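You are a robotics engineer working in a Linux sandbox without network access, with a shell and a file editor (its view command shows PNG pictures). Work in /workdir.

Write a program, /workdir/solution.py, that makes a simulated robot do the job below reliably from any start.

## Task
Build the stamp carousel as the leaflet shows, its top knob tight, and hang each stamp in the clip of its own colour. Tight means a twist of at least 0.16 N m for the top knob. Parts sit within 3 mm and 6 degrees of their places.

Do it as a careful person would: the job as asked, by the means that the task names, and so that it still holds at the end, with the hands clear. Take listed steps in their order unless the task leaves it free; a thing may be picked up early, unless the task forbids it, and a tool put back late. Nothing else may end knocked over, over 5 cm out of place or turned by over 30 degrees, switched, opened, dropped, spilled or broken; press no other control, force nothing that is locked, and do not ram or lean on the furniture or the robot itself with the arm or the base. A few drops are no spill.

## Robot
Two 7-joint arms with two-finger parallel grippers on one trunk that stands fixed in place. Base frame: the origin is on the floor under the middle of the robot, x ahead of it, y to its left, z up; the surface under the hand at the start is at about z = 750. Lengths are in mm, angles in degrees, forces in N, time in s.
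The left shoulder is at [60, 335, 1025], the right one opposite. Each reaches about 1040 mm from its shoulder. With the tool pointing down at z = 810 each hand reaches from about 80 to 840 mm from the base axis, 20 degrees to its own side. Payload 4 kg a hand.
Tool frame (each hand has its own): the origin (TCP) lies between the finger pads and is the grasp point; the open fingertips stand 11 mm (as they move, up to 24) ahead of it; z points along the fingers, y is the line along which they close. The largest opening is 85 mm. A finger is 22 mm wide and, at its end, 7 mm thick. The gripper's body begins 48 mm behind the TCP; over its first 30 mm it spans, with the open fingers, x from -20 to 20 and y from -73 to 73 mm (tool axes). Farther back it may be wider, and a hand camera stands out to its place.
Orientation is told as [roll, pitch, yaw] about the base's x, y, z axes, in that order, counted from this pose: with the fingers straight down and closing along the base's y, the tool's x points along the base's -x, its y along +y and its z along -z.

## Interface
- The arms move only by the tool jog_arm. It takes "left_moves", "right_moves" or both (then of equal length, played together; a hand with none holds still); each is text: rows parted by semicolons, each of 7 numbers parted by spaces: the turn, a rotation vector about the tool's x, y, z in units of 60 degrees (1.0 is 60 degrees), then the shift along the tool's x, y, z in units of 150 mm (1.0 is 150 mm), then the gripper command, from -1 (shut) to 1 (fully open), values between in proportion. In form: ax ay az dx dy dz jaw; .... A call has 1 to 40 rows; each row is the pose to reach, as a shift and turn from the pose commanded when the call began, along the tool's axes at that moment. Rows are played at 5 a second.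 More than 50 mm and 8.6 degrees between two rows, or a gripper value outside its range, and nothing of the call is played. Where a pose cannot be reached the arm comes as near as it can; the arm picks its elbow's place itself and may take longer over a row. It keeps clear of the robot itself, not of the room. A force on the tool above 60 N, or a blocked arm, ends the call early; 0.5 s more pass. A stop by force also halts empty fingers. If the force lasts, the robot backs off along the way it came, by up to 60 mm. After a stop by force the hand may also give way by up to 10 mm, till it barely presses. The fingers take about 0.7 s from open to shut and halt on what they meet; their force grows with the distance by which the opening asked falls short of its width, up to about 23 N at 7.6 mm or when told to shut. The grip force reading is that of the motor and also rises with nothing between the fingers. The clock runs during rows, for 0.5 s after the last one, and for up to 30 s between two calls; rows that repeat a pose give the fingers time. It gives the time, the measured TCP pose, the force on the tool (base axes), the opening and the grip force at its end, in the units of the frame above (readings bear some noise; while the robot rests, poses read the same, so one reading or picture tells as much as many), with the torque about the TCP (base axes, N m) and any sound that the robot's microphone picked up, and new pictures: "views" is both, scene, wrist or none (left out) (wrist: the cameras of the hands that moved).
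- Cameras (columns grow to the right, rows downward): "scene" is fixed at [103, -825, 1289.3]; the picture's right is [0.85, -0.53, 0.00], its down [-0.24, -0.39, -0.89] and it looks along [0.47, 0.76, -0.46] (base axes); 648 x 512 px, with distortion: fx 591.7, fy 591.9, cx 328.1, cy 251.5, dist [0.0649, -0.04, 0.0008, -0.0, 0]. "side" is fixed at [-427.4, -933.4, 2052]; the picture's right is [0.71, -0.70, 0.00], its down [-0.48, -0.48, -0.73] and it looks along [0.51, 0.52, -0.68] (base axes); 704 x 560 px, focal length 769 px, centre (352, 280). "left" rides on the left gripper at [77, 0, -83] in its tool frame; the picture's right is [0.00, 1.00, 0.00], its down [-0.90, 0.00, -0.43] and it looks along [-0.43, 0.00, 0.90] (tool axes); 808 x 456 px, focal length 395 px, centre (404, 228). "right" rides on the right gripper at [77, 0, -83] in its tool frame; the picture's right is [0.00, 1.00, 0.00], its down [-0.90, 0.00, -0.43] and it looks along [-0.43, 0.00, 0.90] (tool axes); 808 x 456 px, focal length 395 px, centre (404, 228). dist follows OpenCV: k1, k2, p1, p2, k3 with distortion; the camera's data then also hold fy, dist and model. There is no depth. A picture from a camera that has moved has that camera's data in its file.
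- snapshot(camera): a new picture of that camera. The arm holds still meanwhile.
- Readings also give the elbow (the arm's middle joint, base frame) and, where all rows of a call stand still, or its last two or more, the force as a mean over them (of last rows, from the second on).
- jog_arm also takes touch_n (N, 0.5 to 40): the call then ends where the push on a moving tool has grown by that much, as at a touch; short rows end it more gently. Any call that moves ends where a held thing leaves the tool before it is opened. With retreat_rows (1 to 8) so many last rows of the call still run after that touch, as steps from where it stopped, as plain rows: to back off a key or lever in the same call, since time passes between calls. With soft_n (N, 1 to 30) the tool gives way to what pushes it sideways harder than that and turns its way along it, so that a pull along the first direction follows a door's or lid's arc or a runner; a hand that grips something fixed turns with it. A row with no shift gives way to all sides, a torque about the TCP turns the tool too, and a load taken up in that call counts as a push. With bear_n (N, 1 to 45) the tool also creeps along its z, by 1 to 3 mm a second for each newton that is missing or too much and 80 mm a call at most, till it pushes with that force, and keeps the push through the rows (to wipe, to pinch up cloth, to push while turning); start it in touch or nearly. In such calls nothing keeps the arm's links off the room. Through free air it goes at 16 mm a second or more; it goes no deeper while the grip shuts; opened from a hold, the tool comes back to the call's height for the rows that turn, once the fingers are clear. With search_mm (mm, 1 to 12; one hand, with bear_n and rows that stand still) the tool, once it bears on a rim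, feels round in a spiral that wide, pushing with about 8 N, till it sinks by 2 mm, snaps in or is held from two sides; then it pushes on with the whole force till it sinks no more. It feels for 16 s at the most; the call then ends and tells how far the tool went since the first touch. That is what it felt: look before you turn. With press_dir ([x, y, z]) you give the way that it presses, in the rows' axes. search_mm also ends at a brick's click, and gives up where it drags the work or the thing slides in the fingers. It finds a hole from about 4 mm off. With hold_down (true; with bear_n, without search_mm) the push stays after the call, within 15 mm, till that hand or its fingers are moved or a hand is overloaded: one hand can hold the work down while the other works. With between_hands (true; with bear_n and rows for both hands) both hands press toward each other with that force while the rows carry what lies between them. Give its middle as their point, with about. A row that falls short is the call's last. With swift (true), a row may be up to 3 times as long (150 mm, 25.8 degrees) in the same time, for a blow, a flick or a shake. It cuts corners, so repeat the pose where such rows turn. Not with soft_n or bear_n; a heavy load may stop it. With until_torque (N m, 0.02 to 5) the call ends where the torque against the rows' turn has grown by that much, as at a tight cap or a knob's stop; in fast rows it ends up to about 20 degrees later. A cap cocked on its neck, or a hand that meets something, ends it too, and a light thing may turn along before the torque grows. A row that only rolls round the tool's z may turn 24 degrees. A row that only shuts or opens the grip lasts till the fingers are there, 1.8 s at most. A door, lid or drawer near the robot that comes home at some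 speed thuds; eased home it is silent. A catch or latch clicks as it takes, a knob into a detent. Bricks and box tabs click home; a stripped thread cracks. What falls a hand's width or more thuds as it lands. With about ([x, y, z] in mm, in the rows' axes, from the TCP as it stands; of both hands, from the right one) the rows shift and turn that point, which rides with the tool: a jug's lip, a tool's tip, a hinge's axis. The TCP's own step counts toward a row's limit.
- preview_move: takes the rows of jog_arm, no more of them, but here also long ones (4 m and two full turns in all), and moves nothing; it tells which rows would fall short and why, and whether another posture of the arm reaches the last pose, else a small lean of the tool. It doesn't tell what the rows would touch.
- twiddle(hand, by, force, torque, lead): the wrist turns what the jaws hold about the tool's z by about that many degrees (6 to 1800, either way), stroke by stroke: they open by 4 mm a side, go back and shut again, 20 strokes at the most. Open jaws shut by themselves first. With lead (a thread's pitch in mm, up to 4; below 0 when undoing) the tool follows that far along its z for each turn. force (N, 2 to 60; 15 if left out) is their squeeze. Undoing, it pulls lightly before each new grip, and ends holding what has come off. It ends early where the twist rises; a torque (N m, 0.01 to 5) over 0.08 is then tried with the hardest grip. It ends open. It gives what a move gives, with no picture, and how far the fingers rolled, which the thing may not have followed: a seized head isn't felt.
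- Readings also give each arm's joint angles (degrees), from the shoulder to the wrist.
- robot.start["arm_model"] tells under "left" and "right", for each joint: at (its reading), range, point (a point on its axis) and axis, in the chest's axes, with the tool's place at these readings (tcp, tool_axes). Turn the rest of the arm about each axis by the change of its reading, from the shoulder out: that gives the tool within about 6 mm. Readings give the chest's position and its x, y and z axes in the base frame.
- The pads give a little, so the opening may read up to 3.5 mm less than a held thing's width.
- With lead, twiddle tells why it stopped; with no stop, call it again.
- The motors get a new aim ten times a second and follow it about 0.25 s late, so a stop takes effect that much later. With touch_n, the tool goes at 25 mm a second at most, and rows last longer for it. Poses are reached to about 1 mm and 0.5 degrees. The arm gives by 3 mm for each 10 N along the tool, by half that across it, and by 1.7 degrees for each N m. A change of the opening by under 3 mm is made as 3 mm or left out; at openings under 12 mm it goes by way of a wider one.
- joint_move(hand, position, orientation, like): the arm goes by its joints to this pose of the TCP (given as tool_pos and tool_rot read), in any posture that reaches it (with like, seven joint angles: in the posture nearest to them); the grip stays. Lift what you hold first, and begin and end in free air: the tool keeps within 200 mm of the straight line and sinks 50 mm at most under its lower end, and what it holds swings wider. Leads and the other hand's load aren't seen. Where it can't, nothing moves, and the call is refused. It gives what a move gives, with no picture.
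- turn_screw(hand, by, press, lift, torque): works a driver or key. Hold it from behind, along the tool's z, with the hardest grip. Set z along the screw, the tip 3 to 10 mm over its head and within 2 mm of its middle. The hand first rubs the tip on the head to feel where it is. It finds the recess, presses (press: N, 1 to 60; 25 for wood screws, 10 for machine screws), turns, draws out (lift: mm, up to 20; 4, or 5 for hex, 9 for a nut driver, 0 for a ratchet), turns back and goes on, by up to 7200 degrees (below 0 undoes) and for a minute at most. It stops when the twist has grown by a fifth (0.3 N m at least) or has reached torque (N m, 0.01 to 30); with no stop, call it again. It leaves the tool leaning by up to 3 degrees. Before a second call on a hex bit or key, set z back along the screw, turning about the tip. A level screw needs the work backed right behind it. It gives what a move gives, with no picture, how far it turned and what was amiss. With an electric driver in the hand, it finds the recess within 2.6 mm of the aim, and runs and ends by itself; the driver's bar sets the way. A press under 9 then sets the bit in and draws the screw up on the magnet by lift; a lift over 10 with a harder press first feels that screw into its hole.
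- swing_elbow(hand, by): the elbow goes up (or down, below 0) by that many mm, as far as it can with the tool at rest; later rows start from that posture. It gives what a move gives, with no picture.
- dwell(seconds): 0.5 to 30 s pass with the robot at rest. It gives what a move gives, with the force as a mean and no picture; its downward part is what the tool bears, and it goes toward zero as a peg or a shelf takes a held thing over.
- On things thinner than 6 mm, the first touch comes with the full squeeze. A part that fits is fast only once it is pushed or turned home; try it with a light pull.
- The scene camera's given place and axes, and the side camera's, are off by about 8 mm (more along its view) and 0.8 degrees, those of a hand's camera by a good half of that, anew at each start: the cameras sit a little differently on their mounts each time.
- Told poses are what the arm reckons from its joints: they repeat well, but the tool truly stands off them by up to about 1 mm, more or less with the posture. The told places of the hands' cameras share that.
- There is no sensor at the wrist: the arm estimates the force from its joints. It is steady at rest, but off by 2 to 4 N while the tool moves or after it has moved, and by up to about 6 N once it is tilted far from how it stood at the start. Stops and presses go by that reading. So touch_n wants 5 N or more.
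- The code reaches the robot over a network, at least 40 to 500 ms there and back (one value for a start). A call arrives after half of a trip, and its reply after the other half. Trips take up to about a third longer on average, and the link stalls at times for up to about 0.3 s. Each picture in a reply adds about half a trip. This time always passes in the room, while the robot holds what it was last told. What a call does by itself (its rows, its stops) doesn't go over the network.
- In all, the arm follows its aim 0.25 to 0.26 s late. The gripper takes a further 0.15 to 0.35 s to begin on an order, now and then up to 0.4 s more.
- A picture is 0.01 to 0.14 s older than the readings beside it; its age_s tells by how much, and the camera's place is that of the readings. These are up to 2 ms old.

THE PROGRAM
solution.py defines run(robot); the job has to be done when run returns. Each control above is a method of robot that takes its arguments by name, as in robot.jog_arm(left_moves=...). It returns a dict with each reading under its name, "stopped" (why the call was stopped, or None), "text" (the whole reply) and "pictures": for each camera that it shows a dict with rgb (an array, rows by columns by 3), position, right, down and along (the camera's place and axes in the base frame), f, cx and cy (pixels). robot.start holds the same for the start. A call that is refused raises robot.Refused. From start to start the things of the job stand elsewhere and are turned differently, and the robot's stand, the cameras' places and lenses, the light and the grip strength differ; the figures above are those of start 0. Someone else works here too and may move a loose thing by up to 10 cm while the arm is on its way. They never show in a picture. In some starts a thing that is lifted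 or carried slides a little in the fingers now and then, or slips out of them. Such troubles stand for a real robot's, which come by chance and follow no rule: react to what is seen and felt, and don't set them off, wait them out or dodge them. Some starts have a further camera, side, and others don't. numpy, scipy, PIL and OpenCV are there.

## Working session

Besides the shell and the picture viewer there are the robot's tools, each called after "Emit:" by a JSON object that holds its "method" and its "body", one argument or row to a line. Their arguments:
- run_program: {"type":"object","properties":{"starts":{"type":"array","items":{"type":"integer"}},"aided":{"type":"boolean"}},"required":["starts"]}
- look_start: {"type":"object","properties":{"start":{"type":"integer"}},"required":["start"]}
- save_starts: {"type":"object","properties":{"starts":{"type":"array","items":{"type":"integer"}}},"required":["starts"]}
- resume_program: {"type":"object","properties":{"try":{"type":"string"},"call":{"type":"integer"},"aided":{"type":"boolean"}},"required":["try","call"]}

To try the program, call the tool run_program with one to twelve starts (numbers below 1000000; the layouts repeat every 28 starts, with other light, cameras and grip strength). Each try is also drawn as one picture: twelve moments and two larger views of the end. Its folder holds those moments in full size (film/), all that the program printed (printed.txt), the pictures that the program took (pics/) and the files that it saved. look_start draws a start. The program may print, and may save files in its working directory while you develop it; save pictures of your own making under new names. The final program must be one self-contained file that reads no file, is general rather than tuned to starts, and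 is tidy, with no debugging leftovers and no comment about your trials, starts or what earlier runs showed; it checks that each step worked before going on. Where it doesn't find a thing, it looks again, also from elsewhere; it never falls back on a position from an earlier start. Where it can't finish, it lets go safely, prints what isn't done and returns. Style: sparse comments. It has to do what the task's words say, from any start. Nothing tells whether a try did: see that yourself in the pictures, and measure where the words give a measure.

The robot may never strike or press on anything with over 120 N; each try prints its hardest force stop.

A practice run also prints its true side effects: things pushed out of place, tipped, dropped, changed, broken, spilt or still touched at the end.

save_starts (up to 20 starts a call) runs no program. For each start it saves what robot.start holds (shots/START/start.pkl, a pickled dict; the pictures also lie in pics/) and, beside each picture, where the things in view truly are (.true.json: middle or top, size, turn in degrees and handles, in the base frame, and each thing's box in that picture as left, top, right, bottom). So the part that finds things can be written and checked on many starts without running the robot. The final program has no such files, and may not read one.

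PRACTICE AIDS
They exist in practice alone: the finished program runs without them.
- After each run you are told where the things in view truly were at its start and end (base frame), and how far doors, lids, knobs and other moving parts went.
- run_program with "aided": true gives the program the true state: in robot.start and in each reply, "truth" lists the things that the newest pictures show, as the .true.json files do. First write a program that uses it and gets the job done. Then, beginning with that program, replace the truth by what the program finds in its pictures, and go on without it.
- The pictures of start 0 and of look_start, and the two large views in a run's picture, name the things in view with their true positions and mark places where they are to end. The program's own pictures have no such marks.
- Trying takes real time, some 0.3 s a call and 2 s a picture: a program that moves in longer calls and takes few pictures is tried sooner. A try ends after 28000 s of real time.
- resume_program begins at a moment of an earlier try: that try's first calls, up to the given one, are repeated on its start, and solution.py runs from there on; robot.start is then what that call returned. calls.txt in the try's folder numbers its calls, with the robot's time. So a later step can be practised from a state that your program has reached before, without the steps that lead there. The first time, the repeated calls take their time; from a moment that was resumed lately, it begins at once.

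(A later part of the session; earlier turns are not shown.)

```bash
        off = np.linalg.norm(trial.pose(pivot) - seat(pivot))
        if agreement(trial, views, others) < BELIEVABLE - 0.08 or off > 3 or lean(trial.pose.R) > 6:
            return False
        self.scene.parts = others + [part]
        part.pose, part.mounted = trial.pose, True
        return True
EOF
cat > src/h_plan.py <<'EOF'


REACH = 590
SLANTED = 0, -25, 25, -45, 45, -58, 58, -34, 34
ANY_TILT = -90, 90, -65, 65, -115, 115, -125, 125, -135, 135


def off_line(points, a, b):
    """Level distances of the points from the stretch between a and b."""
    points, way = (points - a)[..., :2], (b - a)[:2]
    t = np.clip(points @ way / max(way @ way, 1e-9), 0, 1)
    return np.linalg.norm(points - t[..., None] * way, axis=-1)


class Planner(Watch):
    """Chooses grips, arms and ways."""

    site = None

    def grips(self, part, tilts):
        """Ways to take the part where it lies, with their costs, the roomiest first."""
        options, lying = [], across(part.pose.R[:, 2]) > 0.7
        spins = heading(part.pose.R[2]) + np.array([0, 180, 14, -14, 166, -166, 28, -28, 152, -152]) if lying else range(0, 360, 15)
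        bands = part.shape.bands if lean(part.pose.R) > 135 else part.shape.bands[:1]
        for band, spin, tilt in itertools.product(bands, spins, tilts):
            grip = Grip(part, band, spin, tilt)
            tool = grip.tool(part.pose)
            if (lean(-tool.R) > 62 or self.scene.hand_room(tool, grip.width, []) < 1
                    or self.scene.hand_room(tool, grip.width, [part]) < -0.7):
                continue
            for spare in (12, 6):
                grip.opening = grip.width + spare
                room = min(self.scene.hand_room(backed(tool, back), grip.opening, self.scene.besides(part)) + 1.5 * (not back)
                           for back in (0, 12, 24, 45))
                if room > 2.5 and self.scene.hand_room(tool, grip.opening, [part]) > 1:
                    cost = 30 / room + (lean(-tool.R) ** 2 + tilt ** 2 * (abs(tilt) < 60)) / 600 + 6 - spare / 2
                    options.append((cost + 8 * abs(tool.R[2, 1]) * lying, grip))
                    break
        return sorted(options, key=lambda option: option[0])

    def pick_route(self, arm, part, grip):
        tool = grip.tool(part.pose)
        route = arm.route([backed(tool, 45), tool])
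        lifted = [part.pose + rise * UP for rise in (20, 45, 70)] if part is not self.foot else []
        if route and lifted and (arm.trace(route.posture, [tool, grip.tool(lifted[-1])])[1] == math.inf
                                 or not self.clear_way(part, grip, lifted[::-1], self.loose(), 0.5)):
            return None
        return route

    def clear_way(self, part, grip, places, skip=(), need=2.5):
        """The tool poses that take the part through the places, if hand and part have room."""
        things = self.scene.besides(part)
        way = places[:1] + [pose for a, b in zip(places, places[1:]) for pose in a.path(b, 15)]
        for pose in way[::-1]:
            if (self.scene.hand_room(grip.tool(pose), grip.width + 9 * (pose is way[-1]), things) < need
                    or self.scene.part_room(part.at(pose), [thing for thing in things if thing not in skip]) < need):
                return None
        return [grip.tool(pose) for pose in places]

    def lowest_hold(self, grip, seat):
        """Where a part must be let go, since the spindle would meet the hand."""
        for rise in range(0, 70, 2):
            if self.scene.hand_room(grip.tool(seat + rise * UP), grip.width + 9, [self.foot]) > 2:
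                break
        return seat + rise * UP

    def spindle_route(self, arm, part, grip):
        stack = [other for other in self.mounted() if not is_stamp(other)] + [self.foot]
        spins = -135 * arm.side - heading(grip.pose.R[0]) + np.array([0, 30, -30, 60, -60, 90, -90, 135, -135, 180])
        if part.shape is SMALL_WHEEL:
            spins = [heading(self.parts["large wheel"].pose.R[:, 0]) + 45]
        routes = []
        for spin in spins if abs(grip.tilt()) < 15 else ():
            hover = Pose(self.foot.pose.p + UP * (SPINDLE_TOP + 18), yawed(spin))
            seat = Pose(self.foot.pose.p + UP * STACK[part.name], hover.R)
            tools = self.clear_way(part, grip, [hover, self.lowest_hold(grip, seat)], stack, 1.9)
            routes += filter(None, [tools and arm.route(tools)])
            if routes and routes[-1].cost < 1:
                break
        return min(routes, key=lambda route: route.cost, default=None)

    def clip_way(self, stamp, spin):
        """The stamp's poses before its clip, in its mouth and in its seat."""
        seat = self.seat(stamp)
        return [spun(seat + shift, spin) for shift in (10 * UP - 24 * seat.R[:, 1], 10 * UP, 0 * UP)]

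    def clip_route(self, arm, stamp, grip):
        routes, large = [], stamp.shape is LARGE_STAMP
        for spin in (0, 180) if large else (0, 90, 180, 270):
            way = self.clip_way(stamp, spin)
            tools = self.clear_way(stamp, grip, [way[0] + 30 * UP] + way, [self.wheel_of(stamp)])
            route = tools and arm.route(tools)
            if route:
                askew = wrap(heading(tools[0].R[:, 0]) - heading(way[0].p - way[1].p), 180)
                route.cost += abs(askew) / 6 + spin / 6 * large
                routes.append(route)
        return min(routes, key=lambda route: route.cost, default=None)

    def mount_route(self, arm, part, grip):
        return (self.clip_route if is_stamp(part) else self.spindle_route)(arm, part, grip)

    def free_spots(self, arm, part):
        """Roomy level places within the arm's easy reach and off the carousel's ground, the best first."""
        places = grid(np.arange(250, 700, 15.0), np.arange(-480, 480, 15.0), [0])
        radius = np.hypot(*part.shape.cloud[:, :2].T).max() + 4
        things = [other.cloud()[::25] for other in self.scene.besides(part)] + [self.scene.cloth[::3]]
        room = np.linalg.norm(places[:, None, :2] - np.vstack(things)[:, :2], axis=-1).min(1) - radius
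        reach = np.hypot(*(places - arm.chain.shoulder)[:, :2].T)
        costs = np.hypot(*(places - part.centre)[:, :2].T) / 90 + 300 / np.clip(room, 1, 70) + abs(reach - 450) / 50
        fit_for = (room > 12) & (reach > 310) & (reach < 600) & (off_line(places, self.foot.pose.p, self.site) > 135 + radius)
        spots = []
        for place in places[fit_for][np.argsort(costs[fit_for])]:
            floor = all(across(place - spot) > 40 for spot in spots) and self.scene.floor(place, radius)
            if floor:
                spots.append(place + floor * UP)
        return spots[:8]

    def rest_route(self, arm, part, grip, slant, spots):
        """A way to put the part down on one of the spots, with its axis at that slant."""
        tilt = grip.tilt() - math.copysign(slant, grip.tilt())
        for rank, spot in enumerate(spots if abs(tilt) < 65 else ()):
            inward, routes = heading(arm.chain.shoulder - spot), []
            for side in inward + (tilt > 0) * 180 + np.array([0, 40, -40, 80, -80, 120, -120, 180]):
                R = hand_down(side, tilt) @ grip.pose.R
                R = R if slant else shortest_turn(R[:, 2], UP) @ R
                if slant and abs(wrap(heading(R[:, 2]) - inward)) > 85:
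                    continue
                pose = Pose(spot - R @ part.shape.centre * (1, 1, 0) - UP * lowest(part.shape, R[None])[0], R)
                tools = self.clear_way(part, grip, [pose + 35 * UP, pose], need=1 if slant or is_wheel(part) else 5)
                if tools and self.scene.hand_room(backed(tools[1], 45), grip.width + 9, self.scene.besides(part)) > 5:
                    routes += filter(None, [arm.route(tools)])
                if routes and routes[-1].cost < 2:
                    break
            if routes:
                best = min(routes, key=lambda route: route.cost)
                best.cost += rank / 2
                return best
        return None

    def plan(self, part, tilts, onward):
        """The cheapest (cost, route, grip) with which the part can be taken and then carried on, or None."""
        plans = []
        for cost, grip in self.grips(part, tilts):
            best = min((plan[0] for plan in plans), default=math.inf)
            if cost > best - 0.5 or len(plans) >= 24:
                break
            for arm in self.arms:
                pick = self.pick_route(arm, part, grip)
                total = pick and cost + pick.cost + max(0, across(part.centre - arm.chain.shoulder) - 550) / 20
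                rest = pick and total < best and onward(arm, part, grip)
                if rest:
                    plans.append((total + rest.cost, pick, grip))
        return min(plans, key=lambda plan: plan[0], default=None)

    def plan_shift(self, part):
        """A plan that stands the part up on a free spot or, failing that, lays it there."""
        spots = {arm: self.free_spots(arm, part) for arm in self.arms}
        poses = [part.pose]
        if part.shape is TUBE and lean(part.pose.R) > 45:
            poses.append(part.pose @ Pose(UP * SLEEVE, turn([180, 0, 0])))
        for slant, tilts in (0, (0,)), (0, SLANTED), (90, ANY_TILT), (102, ANY_TILT):
            plans = []
            for part.pose in poses:
                plan = self.plan(part, tilts, lambda arm, _, grip: self.rest_route(arm, part, grip, slant, spots[arm]))
                plans += [(plan, part.pose)] if plan else []
            if plans:
                plan, part.pose = min(plans, key=lambda entry: entry[0][0])
                return plan
        return None

    def in_the_way(self, site):
        """Loose parts that would hinder the foot on its way to that site, or the work there."""
        found = []
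        for part in self.loose():
            points = part.cloud()[::9]
            needed = 70 if part.name in ("first sleeve", "large wheel") else 112
            needed += 30 * (lean(part.pose.R) > 45)
            path = off_line(points, self.foot.pose.p, site).min() if across(site - self.foot.pose.p) > 1 else math.inf
            if off_line(points, site, site).min() < needed or path < 70:
                found.append(part)
        return found

    def choose_site(self):
        """Where to build: both arms must reach all round the spindle."""
        here = self.foot.pose.p
        places = [place for place in grid(np.arange(400, 620, 15.0), np.arange(-120, 121, 15.0), [here[2]])
                  if self.scene.floor(place, 70) == TABLE]

        def cost(place):
            far = max(across(place - arm.chain.shoulder) for arm in self.arms)
            moving = 0 if place is here else 5 + across(place - here) / 100 + max(0, far - 530) / 40
            return moving + 3 * len(self.in_the_way(place)) + max(0, far - REACH)

        self.site = min([here] + places, key=cost)
EOF
cat > src/i_job.py <<'EOF'


class Job(Planner):
    """Handles the parts, step by step."""

    tight = False

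    def check_pick(self, arm, part):
        """Looks whether the part and its neighbours still lie as they did."""
        view = arm.look()
        gone = self.doubted([view], [other for other in self.loose() if across(other.centre - part.centre) < 120])
        if gone:
            self.forget(gone)
            raise Mishap(f"the {gone[0].name} is no longer where it was")
        return view

    def pick(self, part, route, grip):
        arm = self.take(route.arm)
        arm.travel(route)
        if arm.aim.p[2] > route.hover.p[2] + 15:
            self.check_pick(arm, part)
        arm.opening = grip.opening
        arm.descend(route)
        arm.jaws(grip.opening)
        view, trial = self.check_pick(arm, part), part.at(part.pose)
        fit([resting(trial, 3)], [view], WIDE_FIT, self.scene.parts)
        there, tool = agreement(trial, [view], self.scene.parts) > BELIEVABLE - 0.1, grip.tool(trial.pose)
        if there and arm.slide(backed(tool, 25)) and arm.creep(tool, 10):
            arm.jaws(0)
            if abs(arm.width + 1 - grip.width) < 4:
                self.forget([part])
                arm.held, arm.grip, part.pose = part, grip, trial.pose
                return arm
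            arm.jaws(grip.opening)
        arm.slide(route.hover)
        if part is not self.foot:
            self.forget([part])
        raise Mishap(f"the fingers missed the {part.name}")

    def lift(self, arm):
        start = arm.aim
        if not (arm.slide(start + 12 * UP, step=6) and arm.slide(start + 70 * UP)):
            raise Mishap(f"the {arm.held.name} could not be lifted")
        self.check_hold(arm, arm.look())

    def release(self, arm, back=45):
        part = arm.let_go()
        self.scene.parts.append(part)
        arm.jaws(arm.grip.width + 9)
        arm.slide(backed(arm.aim, back), step=20)
        return part

    def put_down(self, arm):
        part = arm.held
        spots = self.free_spots(arm, part)
        route = next(filter(None, (self.rest_route(arm, part, arm.grip, slant, spots) for slant in (0, 90, 102))), None)
        if route is None:
            raise Trouble(f"there is no room to put the {part.name} down")
        rest = route.goal @ arm.grip.pose
        self.take(arm).go(route)
        self.check_hold(arm, arm.look())
        arm.slide(arm.grip.tool(rest + 8 * UP))
        arm.slide(arm.grip.tool(rest + -1 * UP), step=4, touch_n=6)
        self.release(arm)
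        view = arm.look()
        fit([resting(part, 3)], [view], WIDE_FIT, self.scene.parts)
        if agreement(part, [view], self.scene.parts) < BELIEVABLE:
            self.forget([part])

    def shift(self, part):
        """Stands or lays the part on a free spot. False if it cannot be taken as things lie."""
        plan = self.plan_shift(part)
        if plan:
            arm = self.pick(part, *plan[1:])
            self.lift(arm)
            self.put_down(arm)
        return bool(plan)

    def make_room(self, part):
        """Shifts the part itself if it can be taken, else a neighbour."""
        near = sorted(self.loose(), key=lambda other: across(other.centre - part.centre))
        if not any(self.shift(other) for other in near if across(other.centre - part.centre) < 150):
            self.forget([part])
            raise Mishap(f"there is no way to take the {part.name}")

    def tidy(self, wanted=None):
        """Empties the hands of all but the wanted part, and finds what was lost."""
        if self.foot not in self.scene.parts:
            self.leave_foot()
        for arm in self.arms:
            if arm.held and arm.held is not wanted:
                self.put_down(arm)
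        lost = [part for part in self.missing() if part is wanted or part not in self.given_up]
        if lost and not any(arm.held for arm in self.arms):
            self.hunt()

    def move_foot(self):
        shift = (self.site - self.foot.pose.p) * (1, 1, 0)

        def onward(arm, foot, grip):
            tools = self.clear_way(foot, grip, [foot.pose + 10 * UP, foot.pose + shift + 10 * UP], need=4)
            route = self.pick_route(arm, foot, grip)
            return tools and arm.trace(route.posture, tools)[1] < math.inf and route

        plan = self.plan(self.foot, (0,), onward) or self.plan(self.foot, SLANTED[1:3], onward)
        if not plan:
            raise Mishap("there is no way to carry the foot")
        arm = self.pick(self.foot, *plan[1:])
        start = arm.aim
        arm.slide(start + 15 * UP, step=5)
        arm.slide(start + 15 * UP + shift, step=12)
        self.leave_foot()

    def leave_foot(self):
        arm = min(self.arms, key=lambda arm: across(arm.tool.p - self.foot.pose.p) * (arm.held is not self.foot))
        if arm.held:
            arm.slide(arm.aim + -15 * UP, step=5, touch_n=18)
            arm.let_go()
        self.foot.pose = Pose([*self.foot.pose.p[:2], TABLE])
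        self.scene.parts.append(self.foot)
        arm.jaws(40)
        arm.slide(arm.aim + 70 * UP, step=20)
        if not self.check_carousel([arm.look()]):
            self.find_carousel()

    def prepare(self):
        """Clears the ground round the carousel and brings the foot within reach of both arms."""
        self.choose_site()
        for _ in range(12):
            try:
                self.tidy()
                if across(self.site - self.foot.pose.p) < 12:
                    self.site = self.foot.pose.p
                if any(self.shift(part) for part in self.in_the_way(self.site)):
                    continue
                if across(self.site - self.foot.pose.p) < 12:
                    return
                self.move_foot()
            except Mishap as mishap:
                print(mishap)
                if self.foot in self.scene.parts and not self.missing():
                    self.find_carousel()
                    self.choose_site()

    def approach(self, arm, route):
        """Carries the part to the route's hover; measures it and the carousel from above and there."""
        arm.travel(route)
        if arm.aim.p[2] > route.hover.p[2] + 5:
            self.check_work(arm, route)
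        arm.descend(route)
        self.check_work(arm, route)

    def check_work(self, arm, route=None):
        view, before, seat = arm.look(), arm.grip.pose, self.seat(arm.held)
        if not self.check_hold(arm, view):
            raise Mishap(f"the {arm.held.name} cannot be made out in the fingers")
        if not self.check_carousel([view]):
            self.find_carousel()
            raise Mishap("the carousel was not seen in its place")
        change = before.offset(arm.grip.pose)
        if route and (across(self.seat(arm.held).p - seat.p) > 8 or np.linalg.norm(change[3:]) > 8):
            raise Mishap(f"the way for the {arm.held.name} has changed")

    def lower(self, arm, pose):
        """Lowers the held part over the spindle; its tip and the step below the thread are felt for."""
        goal = arm.grip.tool(pose)
        arm.slide(arm.grip.tool(Pose([*pose.p[:2], self.foot.pose.p[2] + SPINDLE_TOP + 3], pose.R)))
        start = arm.aim
        for _ in range(4):
            if arm.slide(goal, touch_n=6) or arm.tool.p[2] < goal.p[2] + 2.2:
                return
            arm.feel()
            goal = Pose([*arm.tool.p[:2], min(goal.p[2], arm.tool.p[2] + 1)], goal.R)
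        arm.slide(Pose([*arm.tool.p[:2], start.p[2] + 15], start.R), step=15)
        raise Mishap(f"the {arm.held.name} did not go over the spindle")

    def slip_on(self, arm):
        seat = self.seat(arm.held)
        if arm.held.shape is SMALL_WHEEL:
            seat = Pose(seat.p, yawed(heading(self.parts["large wheel"].pose.R[:, 0]) + 45))
        self.lower(arm, self.lowest_hold(arm.grip, seat))
        self.release(arm, 70).pose = seat

    def screw_on(self, arm):
        knob = arm.held
        seat = self.seat(knob)
        self.lower(arm, Pose(self.foot.pose.p + UP * (SPINDLE_TOP - 5.5), seat.R))
        arm.slide(arm.aim + -2 * UP, touch_n=5)
        self.scene.parts.append(arm.let_go())
        if lean(-arm.aim.R) > 3:
            arm.jaws(arm.grip.width + 12)
        self.tighten(arm, knob)

    def tighten(self, arm, knob):
        """Turns till the twist has stopped the fingers twice in a row."""
        self.tight, stopped = False, False
        for _ in range(12):
            if arm.opening:
                grip = Grip(knob, KNOB.bands[0], heading(arm.aim.R[:, 0]), 0)
                arm.slide(grip.tool(Pose(self.seat(knob).p + UP)))
            before, (rolled, stopped) = stopped, arm.twiddle(540)
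            self.tight = before and stopped and rolled < 60
            if self.tight:
                break
        knob.pose = self.seat(knob)
        arm.slide(arm.aim + 60 * UP, step=20)

    def hang(self, arm):
        stamp = arm.held

        def way():
            spin = 90 * round(wrap(heading(stamp.pose.R[:, 0]) - heading(self.seat(stamp).R[:, 0])) / 90)
            return [arm.grip.tool(pose) for pose in self.clip_way(stamp, spin)]

        before, mouth, _ = way()
        if arm.slide(before, step=15) and arm.creep(mouth, 10):
            view = arm.look()
            if self.check_hold(arm, view) and self.check_carousel([view]) and across(way()[1].p - arm.tool.p) < 4:
                arm.slide(way()[2], step=5, touch_n=6)
                self.release(arm)
                return
        arm.slide(before, before + 45 * UP, step=12)
        raise Mishap(f"the {stamp.name} did not enter its clip")

    def confirm(self, arm, part):
        """Checks that the part sits in its place, if need be from other sides too."""
        views = [arm.look()]
        if not (self.check_carousel(views) and self.seen_seated(part, views)):
            self.forget([part])
            if not self.seen_seated(part, self.find_carousel()):
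                raise Mishap(f"the {part.name} is not in its place")

    def fetch(self, part):
        """Takes the part up for mounting; None if it first had to be looked for or moved."""
        if part in self.missing():
            if part.pose is not None and self.seen_seated(part, self.find_carousel()):
                return None
            raise Mishap(f"the {part.name} was not found")
        plan = self.plan(part, (0,), self.mount_route)
        if plan is None:
            if not any(self.shift(other) for other in self.in_the_way(self.foot.pose.p) if other is not part):
                self.make_room(part)
            return None
        arm = self.pick(part, *plan[1:])
        self.lift(arm)
        return arm

    def mount(self, part):
        failures = 0
        for _ in range(14):
            try:
                self.site = self.foot.pose.p
                self.tidy(part if failures % 3 < 2 else None)
                arm = next((arm for arm in self.arms if arm.held is part), None) or self.fetch(part)
                route = arm and self.mount_route(arm, part, arm.grip)
                if route:
                    self.approach(arm, route)
                    (self.hang if is_stamp(part) else self.screw_on if part.shape is KNOB else self.slip_on)(arm)
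                    self.confirm(arm, part)
                elif arm:
                    self.put_down(arm)
            except Mishap as mishap:
                print(mishap)
                failures += 1
            if part.mounted or failures > 6:
                break
        return part.mounted

    def build(self):
        for step in (["first sleeve"], ["large wheel"], [colour + " stamp" for colour in LARGE_COLOURS], ["second sleeve"],
                     ["small wheel"], ["knob"], [colour + " stamp" for colour in SMALL_COLOURS]):
            parts = [self.parts[name] for name in step if not self.parts[name].mounted]
            for part in sorted(parts, key=lambda part: lean(part.pose.R) if part.pose else 180):
                if not self.mount(part) and not is_stamp(part):
                    raise Trouble(f"the {part.name} could not be mounted")

    def inspect(self):
        """Looks the carousel over. A stamp that a second round of views misses too counts as lost."""
        self.tidy()
        doubted = list(filter(is_stamp, self.mounted()))
        for _ in range(2):
            if doubted:
                views = self.find_carousel()
                doubted = [part for part in doubted if not self.seen_seated(part, views)]
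        self.forget(doubted)

    def undone(self):
        names = [f"the {name} is not in its place" for name, part in self.parts.items() if not part.mounted]
        return names + ["the knob is not tight"] * (not self.tight)

    def finish(self):
        """Lets go of whatever is still held and takes the hands away."""
        for arm in sorted(self.arms, key=lambda arm: not arm.held):
            try:
                if arm.held is self.foot:
                    self.leave_foot()
                elif arm.held:
                    self.put_down(arm)
            except Trouble:
                if arm.held:
                    arm.slide(arm.aim + (TABLE + 20 - arm.aim.p[2]) * UP, touch_n=6)
                    self.release(arm)
            try:
                arm.park()
            except Trouble:
                arm.slide(arm.aim + 60 * UP)


def run(robot):
    job = Job(robot)
    try:
        job.survey()
        job.prepare()
        for _ in range(2):
            job.build()
            job.inspect()
            if not job.undone():
                break
    except (Trouble, robot.Refused) as trouble:
        print(trouble)
    job.finish()
    print("Not done: " + "; ".join(job.undone()) if job.undone() else "The carousel is built and all stamps hang.")
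EOF
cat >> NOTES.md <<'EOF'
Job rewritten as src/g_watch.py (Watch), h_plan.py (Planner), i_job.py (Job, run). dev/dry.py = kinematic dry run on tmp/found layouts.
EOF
cat > dev/dry.py <<'EOF'
import sys
exec(open('/workdir/dev/lib.py').read())
class Fake:
    class Refused(Exception): pass
    def __init__(s, lay):
        s.start=pickle.load(open(f'shots/{lay}/start.pkl','rb')); s.arms={}; s.n=0; s.low=99
    def bind(s, job):
        s.job=job
        for a in job.arms: s.arms[a.name]=dict(arm=a,q=a.joints.copy(),pose=a.tool,w=85.)
    def reply(s,**k):
        r=dict(stopped=None,text='',time=s.n,**k); s.n+=1
        for n,a in s.arms.items():
            r[n+'_joint angles']=a['q']; r[n+'_grip_width']=a['w']; r[n+'_ft_force']=np.zeros(3)
            r[n+'_tool_pos']=a['pose'].p-a['arm'].offsets[0]; r[n+'_tool_rot']=Rotation.from_matrix(a['pose'].R@DOWN).as_euler('xyz',degrees=True)
        return r
    def jog_arm(s,left_moves=None,right_moves=None,**k):
        a=s.arms['left' if left_moves else 'right']; P=a['pose']
        for row in (left_moves or right_moves).split(';'):
            x=np.array(row.split(),float); g=P@Pose(x[3:6]*150,turn(x[:3]*60)); q=a['arm'].chain.follow(a['q'],g)
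            if q is None or a['arm'].chain.margin(q)<0: print('   FALLS SHORT',g.p,a['q']); break
            a['q'],a['pose']=q,g; a['w']=42.5*(x[6]+1) if x[6]>-0.99 else s.gw
        return s.reply()
    def joint_move(s,hand,position,orientation,like):
        a=s.arms[hand]; a['q']=np.array(like); a['pose']=Pose(position+a['arm'].offsets[0],Rotation.from_euler('xyz',orientation,degrees=True).as_matrix()@DOWN); return s.reply()
    def twiddle(s,hand,**k):
        s.arms[hand]['w']=44; r=s.reply(**{'fingers rolled':10}); r['stopped']='torque asked'; return r
def dry(lay,edit=None):
    rb=Fake(lay); job=Job(rb); rb.bind(job); P,B=load_found(lay); T0=time.time()
    job.scene.set_boards(B); job.foot.pose=[p for p in P if p.name=='foot'][0].pose; job.scene.parts=[job.foot]
    for p in P:
        if p.name!='foot': job.parts[p.name].pose=p.pose; job.scene.parts.append(job.parts[p.name])
    if edit: edit(job)
    _pick=job.pick; out=[]
    def pick(part,route,grip):
        rb.gw=grip.width; out.append('%s/%s%s t%.0f c%.0f'%(part.name[:4]+part.name.split()[-1][0],route.arm.name[0],'' if lean(part.pose.R)<5 else ' L%.0f'%lean(part.pose.R),grip.tilt(),route.cost)); return _pick(part,route,grip)
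    job.pick=pick
    def hold(arm,view): arm.held.pose=arm.tool@arm.grip.pose; return True
    job.check_hold=hold; job.check_carousel=lambda v:True; job.doubted=lambda v,p:[]; job.find_carousel=lambda:[]
    def seated(part,views): part.mounted=True; return True
    job.seen_seated=seated
    def hunt():
        for p in job.missing(): print('   hunt',p.name); job.scene.parts.append(p)
    job.hunt=hunt
    f0=job.foot.pose.p
    try: job.prepare(); job.build()
    except Trouble as t: print('  TROUBLE',t)
    job.finish(); print(lay,'%.0fs'%(time.time()-T0),'calls',rb.n,f0[:2].round(),job.foot.pose.p[:2].round(),job.undone(),'|',', '.join(out),flush=True)
Arm.look=lambda s:None
def fit(*a,**k): pass
def agreement(*a,**k): return 1
if __name__=='__main__':
    for l in sys.argv[1:]: dry(int(l))
EOF
export OMP_NUM_THREADS=1 OPENBLAS_NUM_THREADS=1; (timeout 560 python dev/dry.py 0 3 7 10 11 13 > tmp/d1.txt 2>&1 &  timeout 560 python dev/dry.py 17 19 20 21 23 26 > tmp/d2.txt 2>&1; wait); cat tmp/d1.txt tmp/d2.txt | cut -c1-600 | tail -50
```

```text
0 17s calls 301 [591. -54.] [475.  -0.] [] | footf/r t0 c0, firss/r t0 c0, largw/l L5 t0 c0, red s/l t0 c0, blues/l t0 c0, yells/l t0 c0, grees/l L92 t-115 c0, grees/l L90 t58 c0, grees/l t0 c0, secos/r t0 c0, smalw/r t0 c0, knobk/r L180 t-125 c0, knobk/r L90 t58 c0, knobk/r t0 c0, orans/r t0 c0, purps/r t0 c0, teals/r t0 c0, pinks/r L92 t58 c0, pinks/r t0 c0
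3 13s calls 257 [461.  21.] [461.  21.] [] | blues/l L87 t-90 c0, blues/l L90 t-58 c0, firss/r t0 c0, largw/l L6 t0 c0, blues/l t0 c0, red s/l t0 c3, grees/l t0 c0, yells/l t0 c0, secos/r t0 c0, smalw/r t0 c0, knobk/r t0 c6, orans/r t0 c0, pinks/r t0 c0, purps/r t0 c0, teals/r L92 t58 c0, teals/r t0 c0
7 22s calls 467 [567.  30.] [475.   0.] ['the yellow stamp is not in its place'] | grees/l L75 t-90 c0, footf/l t0 c0, firss/r t0 c0, largw/l t0 c0, blues/l L11 t0 c5, red s/l L14 t0 c0, yells/l L87 t-90 c0, yells/l L90 t-90 c0, yells/l L90 t-90 c0, yells/l L90 t-90 c0, yells/l L90 t-90 c0, yells/l L90 t-90 c0, yells/l L90 t-90 c0, yells/l L90 t-90 c0, yells/l L90 t-90 c0, yells/l L90 t-90 c0, yells/l L90 t-90 c0, yells/l L90 t-90 c0, yells/l L90 t-90 c0, yells/l L90 t-90 c0, grees/l L90 t-58 c0, grees/l t0 c0, secos/r t0 c0, smalw/r t0 c0, knobk/r t0 c0, purps/r t0 c0, pinks/r t0 c0, orans/r 
10 13s calls 241 [636. -82.] [445. -30.] [] | footf/r t0 c0, firss/l t0 c0, largw/l t0 c0, yells/r t0 c0, grees/l t0 c0, red s/l L17 t0 c7, blues/l L88 t58 c0, blues/l t0 c0, secos/l t0 c0, smalw/r L8 t0 c0, knobk/r t0 c0, purps/r t0 c2, teals/r t0 c0, orans/r t0 c0, pinks/r t0 c0
11 16s calls 301 [624. -41.] [475.  -0.] [] | grees/l L88 t-90 c0, grees/l L90 t-58 c0, footf/r t0 c0, firss/r t0 c0, largw/l L6 t0 c0, grees/l t0 c0, red s/l t0 c0, blues/l t0 c0, yells/l L88 t45 c1, yells/l t0 c0, secos/r t0 c0, smalw/r t0 c0, knobk/r t0 c0, purps/r t0 c0, teals/r t0 c1, orans/r t0 c0, pinks/r L92 t-90 c0, pinks/r L90 t58 c0, pinks/r t0 c0
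13 15s calls 282 [428.  20.] [428.  20.] [] | grees/r L87 t-90 c0, grees/r L90 t-58 c1, firss/r t0 c0, largw/l L6 t0 c0, grees/r t0 c0, blues/l t0 c0, yells/l t0 c0, red s/r L88 t135 c3, red s/r L90 t58 c1, red s/r t0 c0, secos/r t0 c0, smalw/r t0 c0, knobk/l t0 c1, pinks/r t0 c0, teals/r t0 c0, purps/r t0 c0, orans/r t0 c6
17 25s calls 447 [ 496. -139.] [415. -45.] ['the teal stamp is not in its place'] | grees/r L93 t-58 c0, footf/r t0 c0, firss/r t0 c0, largw/l t0 c0, grees/r t0 c0, red s/l t0 c0, yells/l t0 c0, blues/l L11 t0 c0, secos/r t0 c0, smalw/r t0 c0, knobk/r t0 c0, purps/r t0 c3, pinks/r t0 c3, orans/r t0 c2, teals/r L92 t-90 c0, teals/r L90 t-90 c0, teals/r L90 t-90 c0, teals/r L90 t-90 c0, teals/r L90 t-90 c0, teals/r L90 t-90 c0, teals/r L90 t-90 c0, teals/r L90 t-90 c0, teals/r L90 t-90 c0, teals/r L90 t-90 c0, teals/r L90 t-90 c0, teals/r L90 t-90 c0, teals/r L90 t-90 c0, teals/r L90 t-90 c0
19 16s calls 436 [490.  48.] [490.  48.] ['the green stamp is not in its place'] | red s/l L88 t45 c0, firss/l t0 c0, largw/l t0 c0, red s/l t0 c0, yells/l t0 c0, blues/l t0 c0, grees/l L87 t-125 c1, grees/l L90 t-90 c0, grees/l L90 t-90 c0, grees/l L90 t-90 c0, grees/l L90 t-90 c0, grees/l L90 t-90 c0, grees/l L90 t-90 c0, grees/l L90 t-90 c0, grees/l L90 t-90 c0, grees/l L90 t-90 c0, grees/l L90 t-90 c0, grees/l L90 t-90 c0, grees/l L90 t-90 c0, grees/l L90 t-90 c0, secos/l t0 c0, smalw/r t0 c0, knobk/r t0 c0, orans/r t0 c3, teals/r t0 c0, pinks/r t0 c0, purps/r t0 c0
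20 16s calls 311 [525.  -8.] [525.  -8.] [] | red s/l L93 t-45 c1, firss/r t0 c2, largw/l t0 c0, red s/l t0 c0, grees/l t0 c0, blues/l t0 c0, yells/r L88 t58 c1, yells/l t0 c0, secos/r t0 c2, smalw/r t0 c0, knobk/r t0 c0, pinks/r t0 c0, orans/r L91 t-115 c0, orans/r L90 t45 c0, orans/r t0 c0, teals/l L92 t58 c3, teals/l t0 c0, purps/r L92 t45 c0, purps/r t0 c0
the left hand found no way there
the left hand found no way there
the left hand found no way there
the left hand found no way there
the left hand found no way there
the left hand found no way there
the left hand found no way there
21 28s calls 245 [ 429. -123.] [ 429. -123.] ['the blue stamp is not in its place'] | yells/r L88 t-45 c0, firss/l t0 c0, largw/l L5 t0 c0, yells/r t0 c0, grees/l t0 c0, red s/r t0 c0, blues/l L11 t0 c7, blues/l L11 t0 c7, blues/l L11 t0 c7, blues/l L11 t0 c7, blues/l L11 t0 c7, blues/l L11 t0 c7, blues/l L11 t0 c7, secos/l t0 c0, smalw/r t0 c0, knobk/l t0 c3, teals/r t0 c0, purps/r t0 c0, orans/r t0 c0, pinks/r t0 c2
the left hand found no way there
the left hand found no way there
the left hand found no way there
the left hand found no way there
the left hand found no way there
the left hand found no way there
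the left hand found no way there
23 26s calls 296 [604.  44.] [445.  30.] ['the yellow stamp is not in its place'] | footf/l t0 c0, firss/l t0 c0, largw/l L6 t0 c0, red s/l t0 c0, blues/l t0 c0, grees/l t0 c0, yells/l L12 t0 c0, yells/l L12 t0 c0, yells/l L12 t0 c0, yells/l L12 t0 c0, yells/l L12 t0 c0, yells/l L12 t0 c0, yells/l L12 t0 c0, secos/l t0 c0, smalw/r t0 c0, knobk/r L68 t-65 c0, knobk/r L90 t58 c0, knobk/r t0 c0, teals/r t0 c0, orans/r t0 c0, pinks/r t0 c0, purps/r L92 t90 c0, purps/r L90 t58 c0, purps/r t0 c0
26 11s calls 226 [546.  31.] [460.  30.] [] | footf/l t0 c0, firss/l t0 c0, largw/l t0 c0, red s/l t0 c2, grees/l t0 c2, yells/l t0 c0, blues/r L18 t0 c1, secos/l t0 c0, smalw/r t0 c0, knobk/r t0 c0, orans/r t0 c0, purps/r t0 c0, teals/l t0 c0, pinks/r t0 c0
```

```bash
cd /workdir && ls -la . src dev && wc -l src/*.py && cat dev/build.sh
```

```text
.:
total 160
drwxr-xr-x  9 agent agent  4096 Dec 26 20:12 .
drwxr-xr-x 22 root  root   4096 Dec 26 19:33 ..
-rw-r--r--  1 agent agent 44650 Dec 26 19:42 all_truth.txt
drwxr-xr-x  2 agent agent  4096 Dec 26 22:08 dev
drwxr-xr-x  2 agent agent  4096 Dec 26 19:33 pics
drwxr-xr-x 30 agent agent  4096 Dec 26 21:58 runs
drwxr-xr-x 30 agent agent  4096 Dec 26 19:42 shots
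-rw-r--r--  1 agent agent 75347 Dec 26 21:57 solution.py
drwxr-xr-x  2 agent agent  4096 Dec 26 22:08 src
drwxr-xr-x  3 agent agent  4096 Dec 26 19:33 start0
drwxr-xr-x  3 agent agent  4096 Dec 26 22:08 tmp

dev:
total 116
drwxr-xr-x 2 agent agent 4096 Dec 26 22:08 .
drwxr-xr-x 9 agent agent 4096 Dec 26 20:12 ..
-rw-r--r-- 1 agent agent 2762 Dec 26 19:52 ba0.py
-rw-r--r-- 1 agent agent 1725 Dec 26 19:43 base.py
-rwxr-xr-x 1 agent agent  123 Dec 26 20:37 build.sh
-rw-r--r-- 1 agent agent 2410 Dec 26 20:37 dbg.py
-rw-r--r-- 1 agent agent 5701 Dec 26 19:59 dims.py
-rw-r--r-- 1 agent agent 3431 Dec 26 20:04 dims2.py
-rw-r--r-- 1 agent agent 3040 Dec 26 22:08 dry.py
-rw-r--r-- 1 agent agent 5601 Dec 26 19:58 eng0.py
-rw-r--r-- 1 agent agent  853 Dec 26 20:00 fing.py
-rw-r--r-- 1 agent agent 1077 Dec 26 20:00 fing2.py
-rw-r--r-- 1 agent agent 1678 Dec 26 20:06 kin0.py
-rw-r--r-- 1 agent agent 2373 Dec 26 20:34 lib.py
-rw-r--r-- 1 agent agent 1271 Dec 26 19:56 meas.py
-rw-r--r-- 1 agent agent 3585 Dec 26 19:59 ortho0.py
-rw-r--r-- 1 agent agent 2710 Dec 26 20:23 t_cal.py
-rw-r--r-- 1 agent agent  952 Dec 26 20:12 t_chain.py
-rw-r--r-- 1 agent agent 1457 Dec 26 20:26 t_find.py
-rw-r--r-- 1 agent agent  534 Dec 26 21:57 t_foot.py
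-rw-r--r-- 1 agent agent  593 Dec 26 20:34 t_mos.py
-rw-r--r-- 1 agent agent  355 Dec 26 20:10 truth.py
-rw-r--r-- 1 agent agent 2204 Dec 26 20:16 x_arm0.py
-rw-r--r-- 1 agent agent 1468 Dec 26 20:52 x_feel.py
-rw-r--r-- 1 agent agent  540 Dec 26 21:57 x_foot.py
-rw-r--r-- 1 agent agent 1362 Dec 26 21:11 x_phys.py
-rw-r--r-- 1 agent agent  932 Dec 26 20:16 x_survey.py

src:
total 120
drwxr-xr-x 2 agent agent  4096 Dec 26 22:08 .
drwxr-xr-x 9 agent agent  4096 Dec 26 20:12 ..
-rw-r--r-- 1 agent agent  2873 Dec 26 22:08 a_base.py
-rw-r--r-- 1 agent agent  8821 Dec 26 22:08 b_shape.py
-rw-r--r-- 1 agent agent  3288 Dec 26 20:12 c_chain.py
-rw-r--r-- 1 agent agent 12442 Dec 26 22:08 d_view.py
-rw-r--r-- 1 agent agent 16755 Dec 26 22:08 e_find.py
-rw-r--r-- 1 agent agent 12791 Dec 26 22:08 f_scene.py
-rw-r--r-- 1 agent agent 11503 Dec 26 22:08 g_watch.py
-rw-r--r-- 1 agent agent 10536 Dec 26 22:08 h_plan.py
-rw-r--r-- 1 agent agent 13725 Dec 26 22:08 i_job.py
  119 src/a_base.py
  169 src/b_shape.py
   71 src/c_chain.py
  239 src/d_view.py
  337 src/e_find.py
  265 src/f_scene.py
  242 src/g_watch.py
  194 src/h_plan.py
  322 src/i_job.py
 1958 total
#!/bin/bash
cd /workdir; cat src/[a-y]_*.py "$@" > solution.py; python -c "compile(open('solution.py').read(),'s','exec')"
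```

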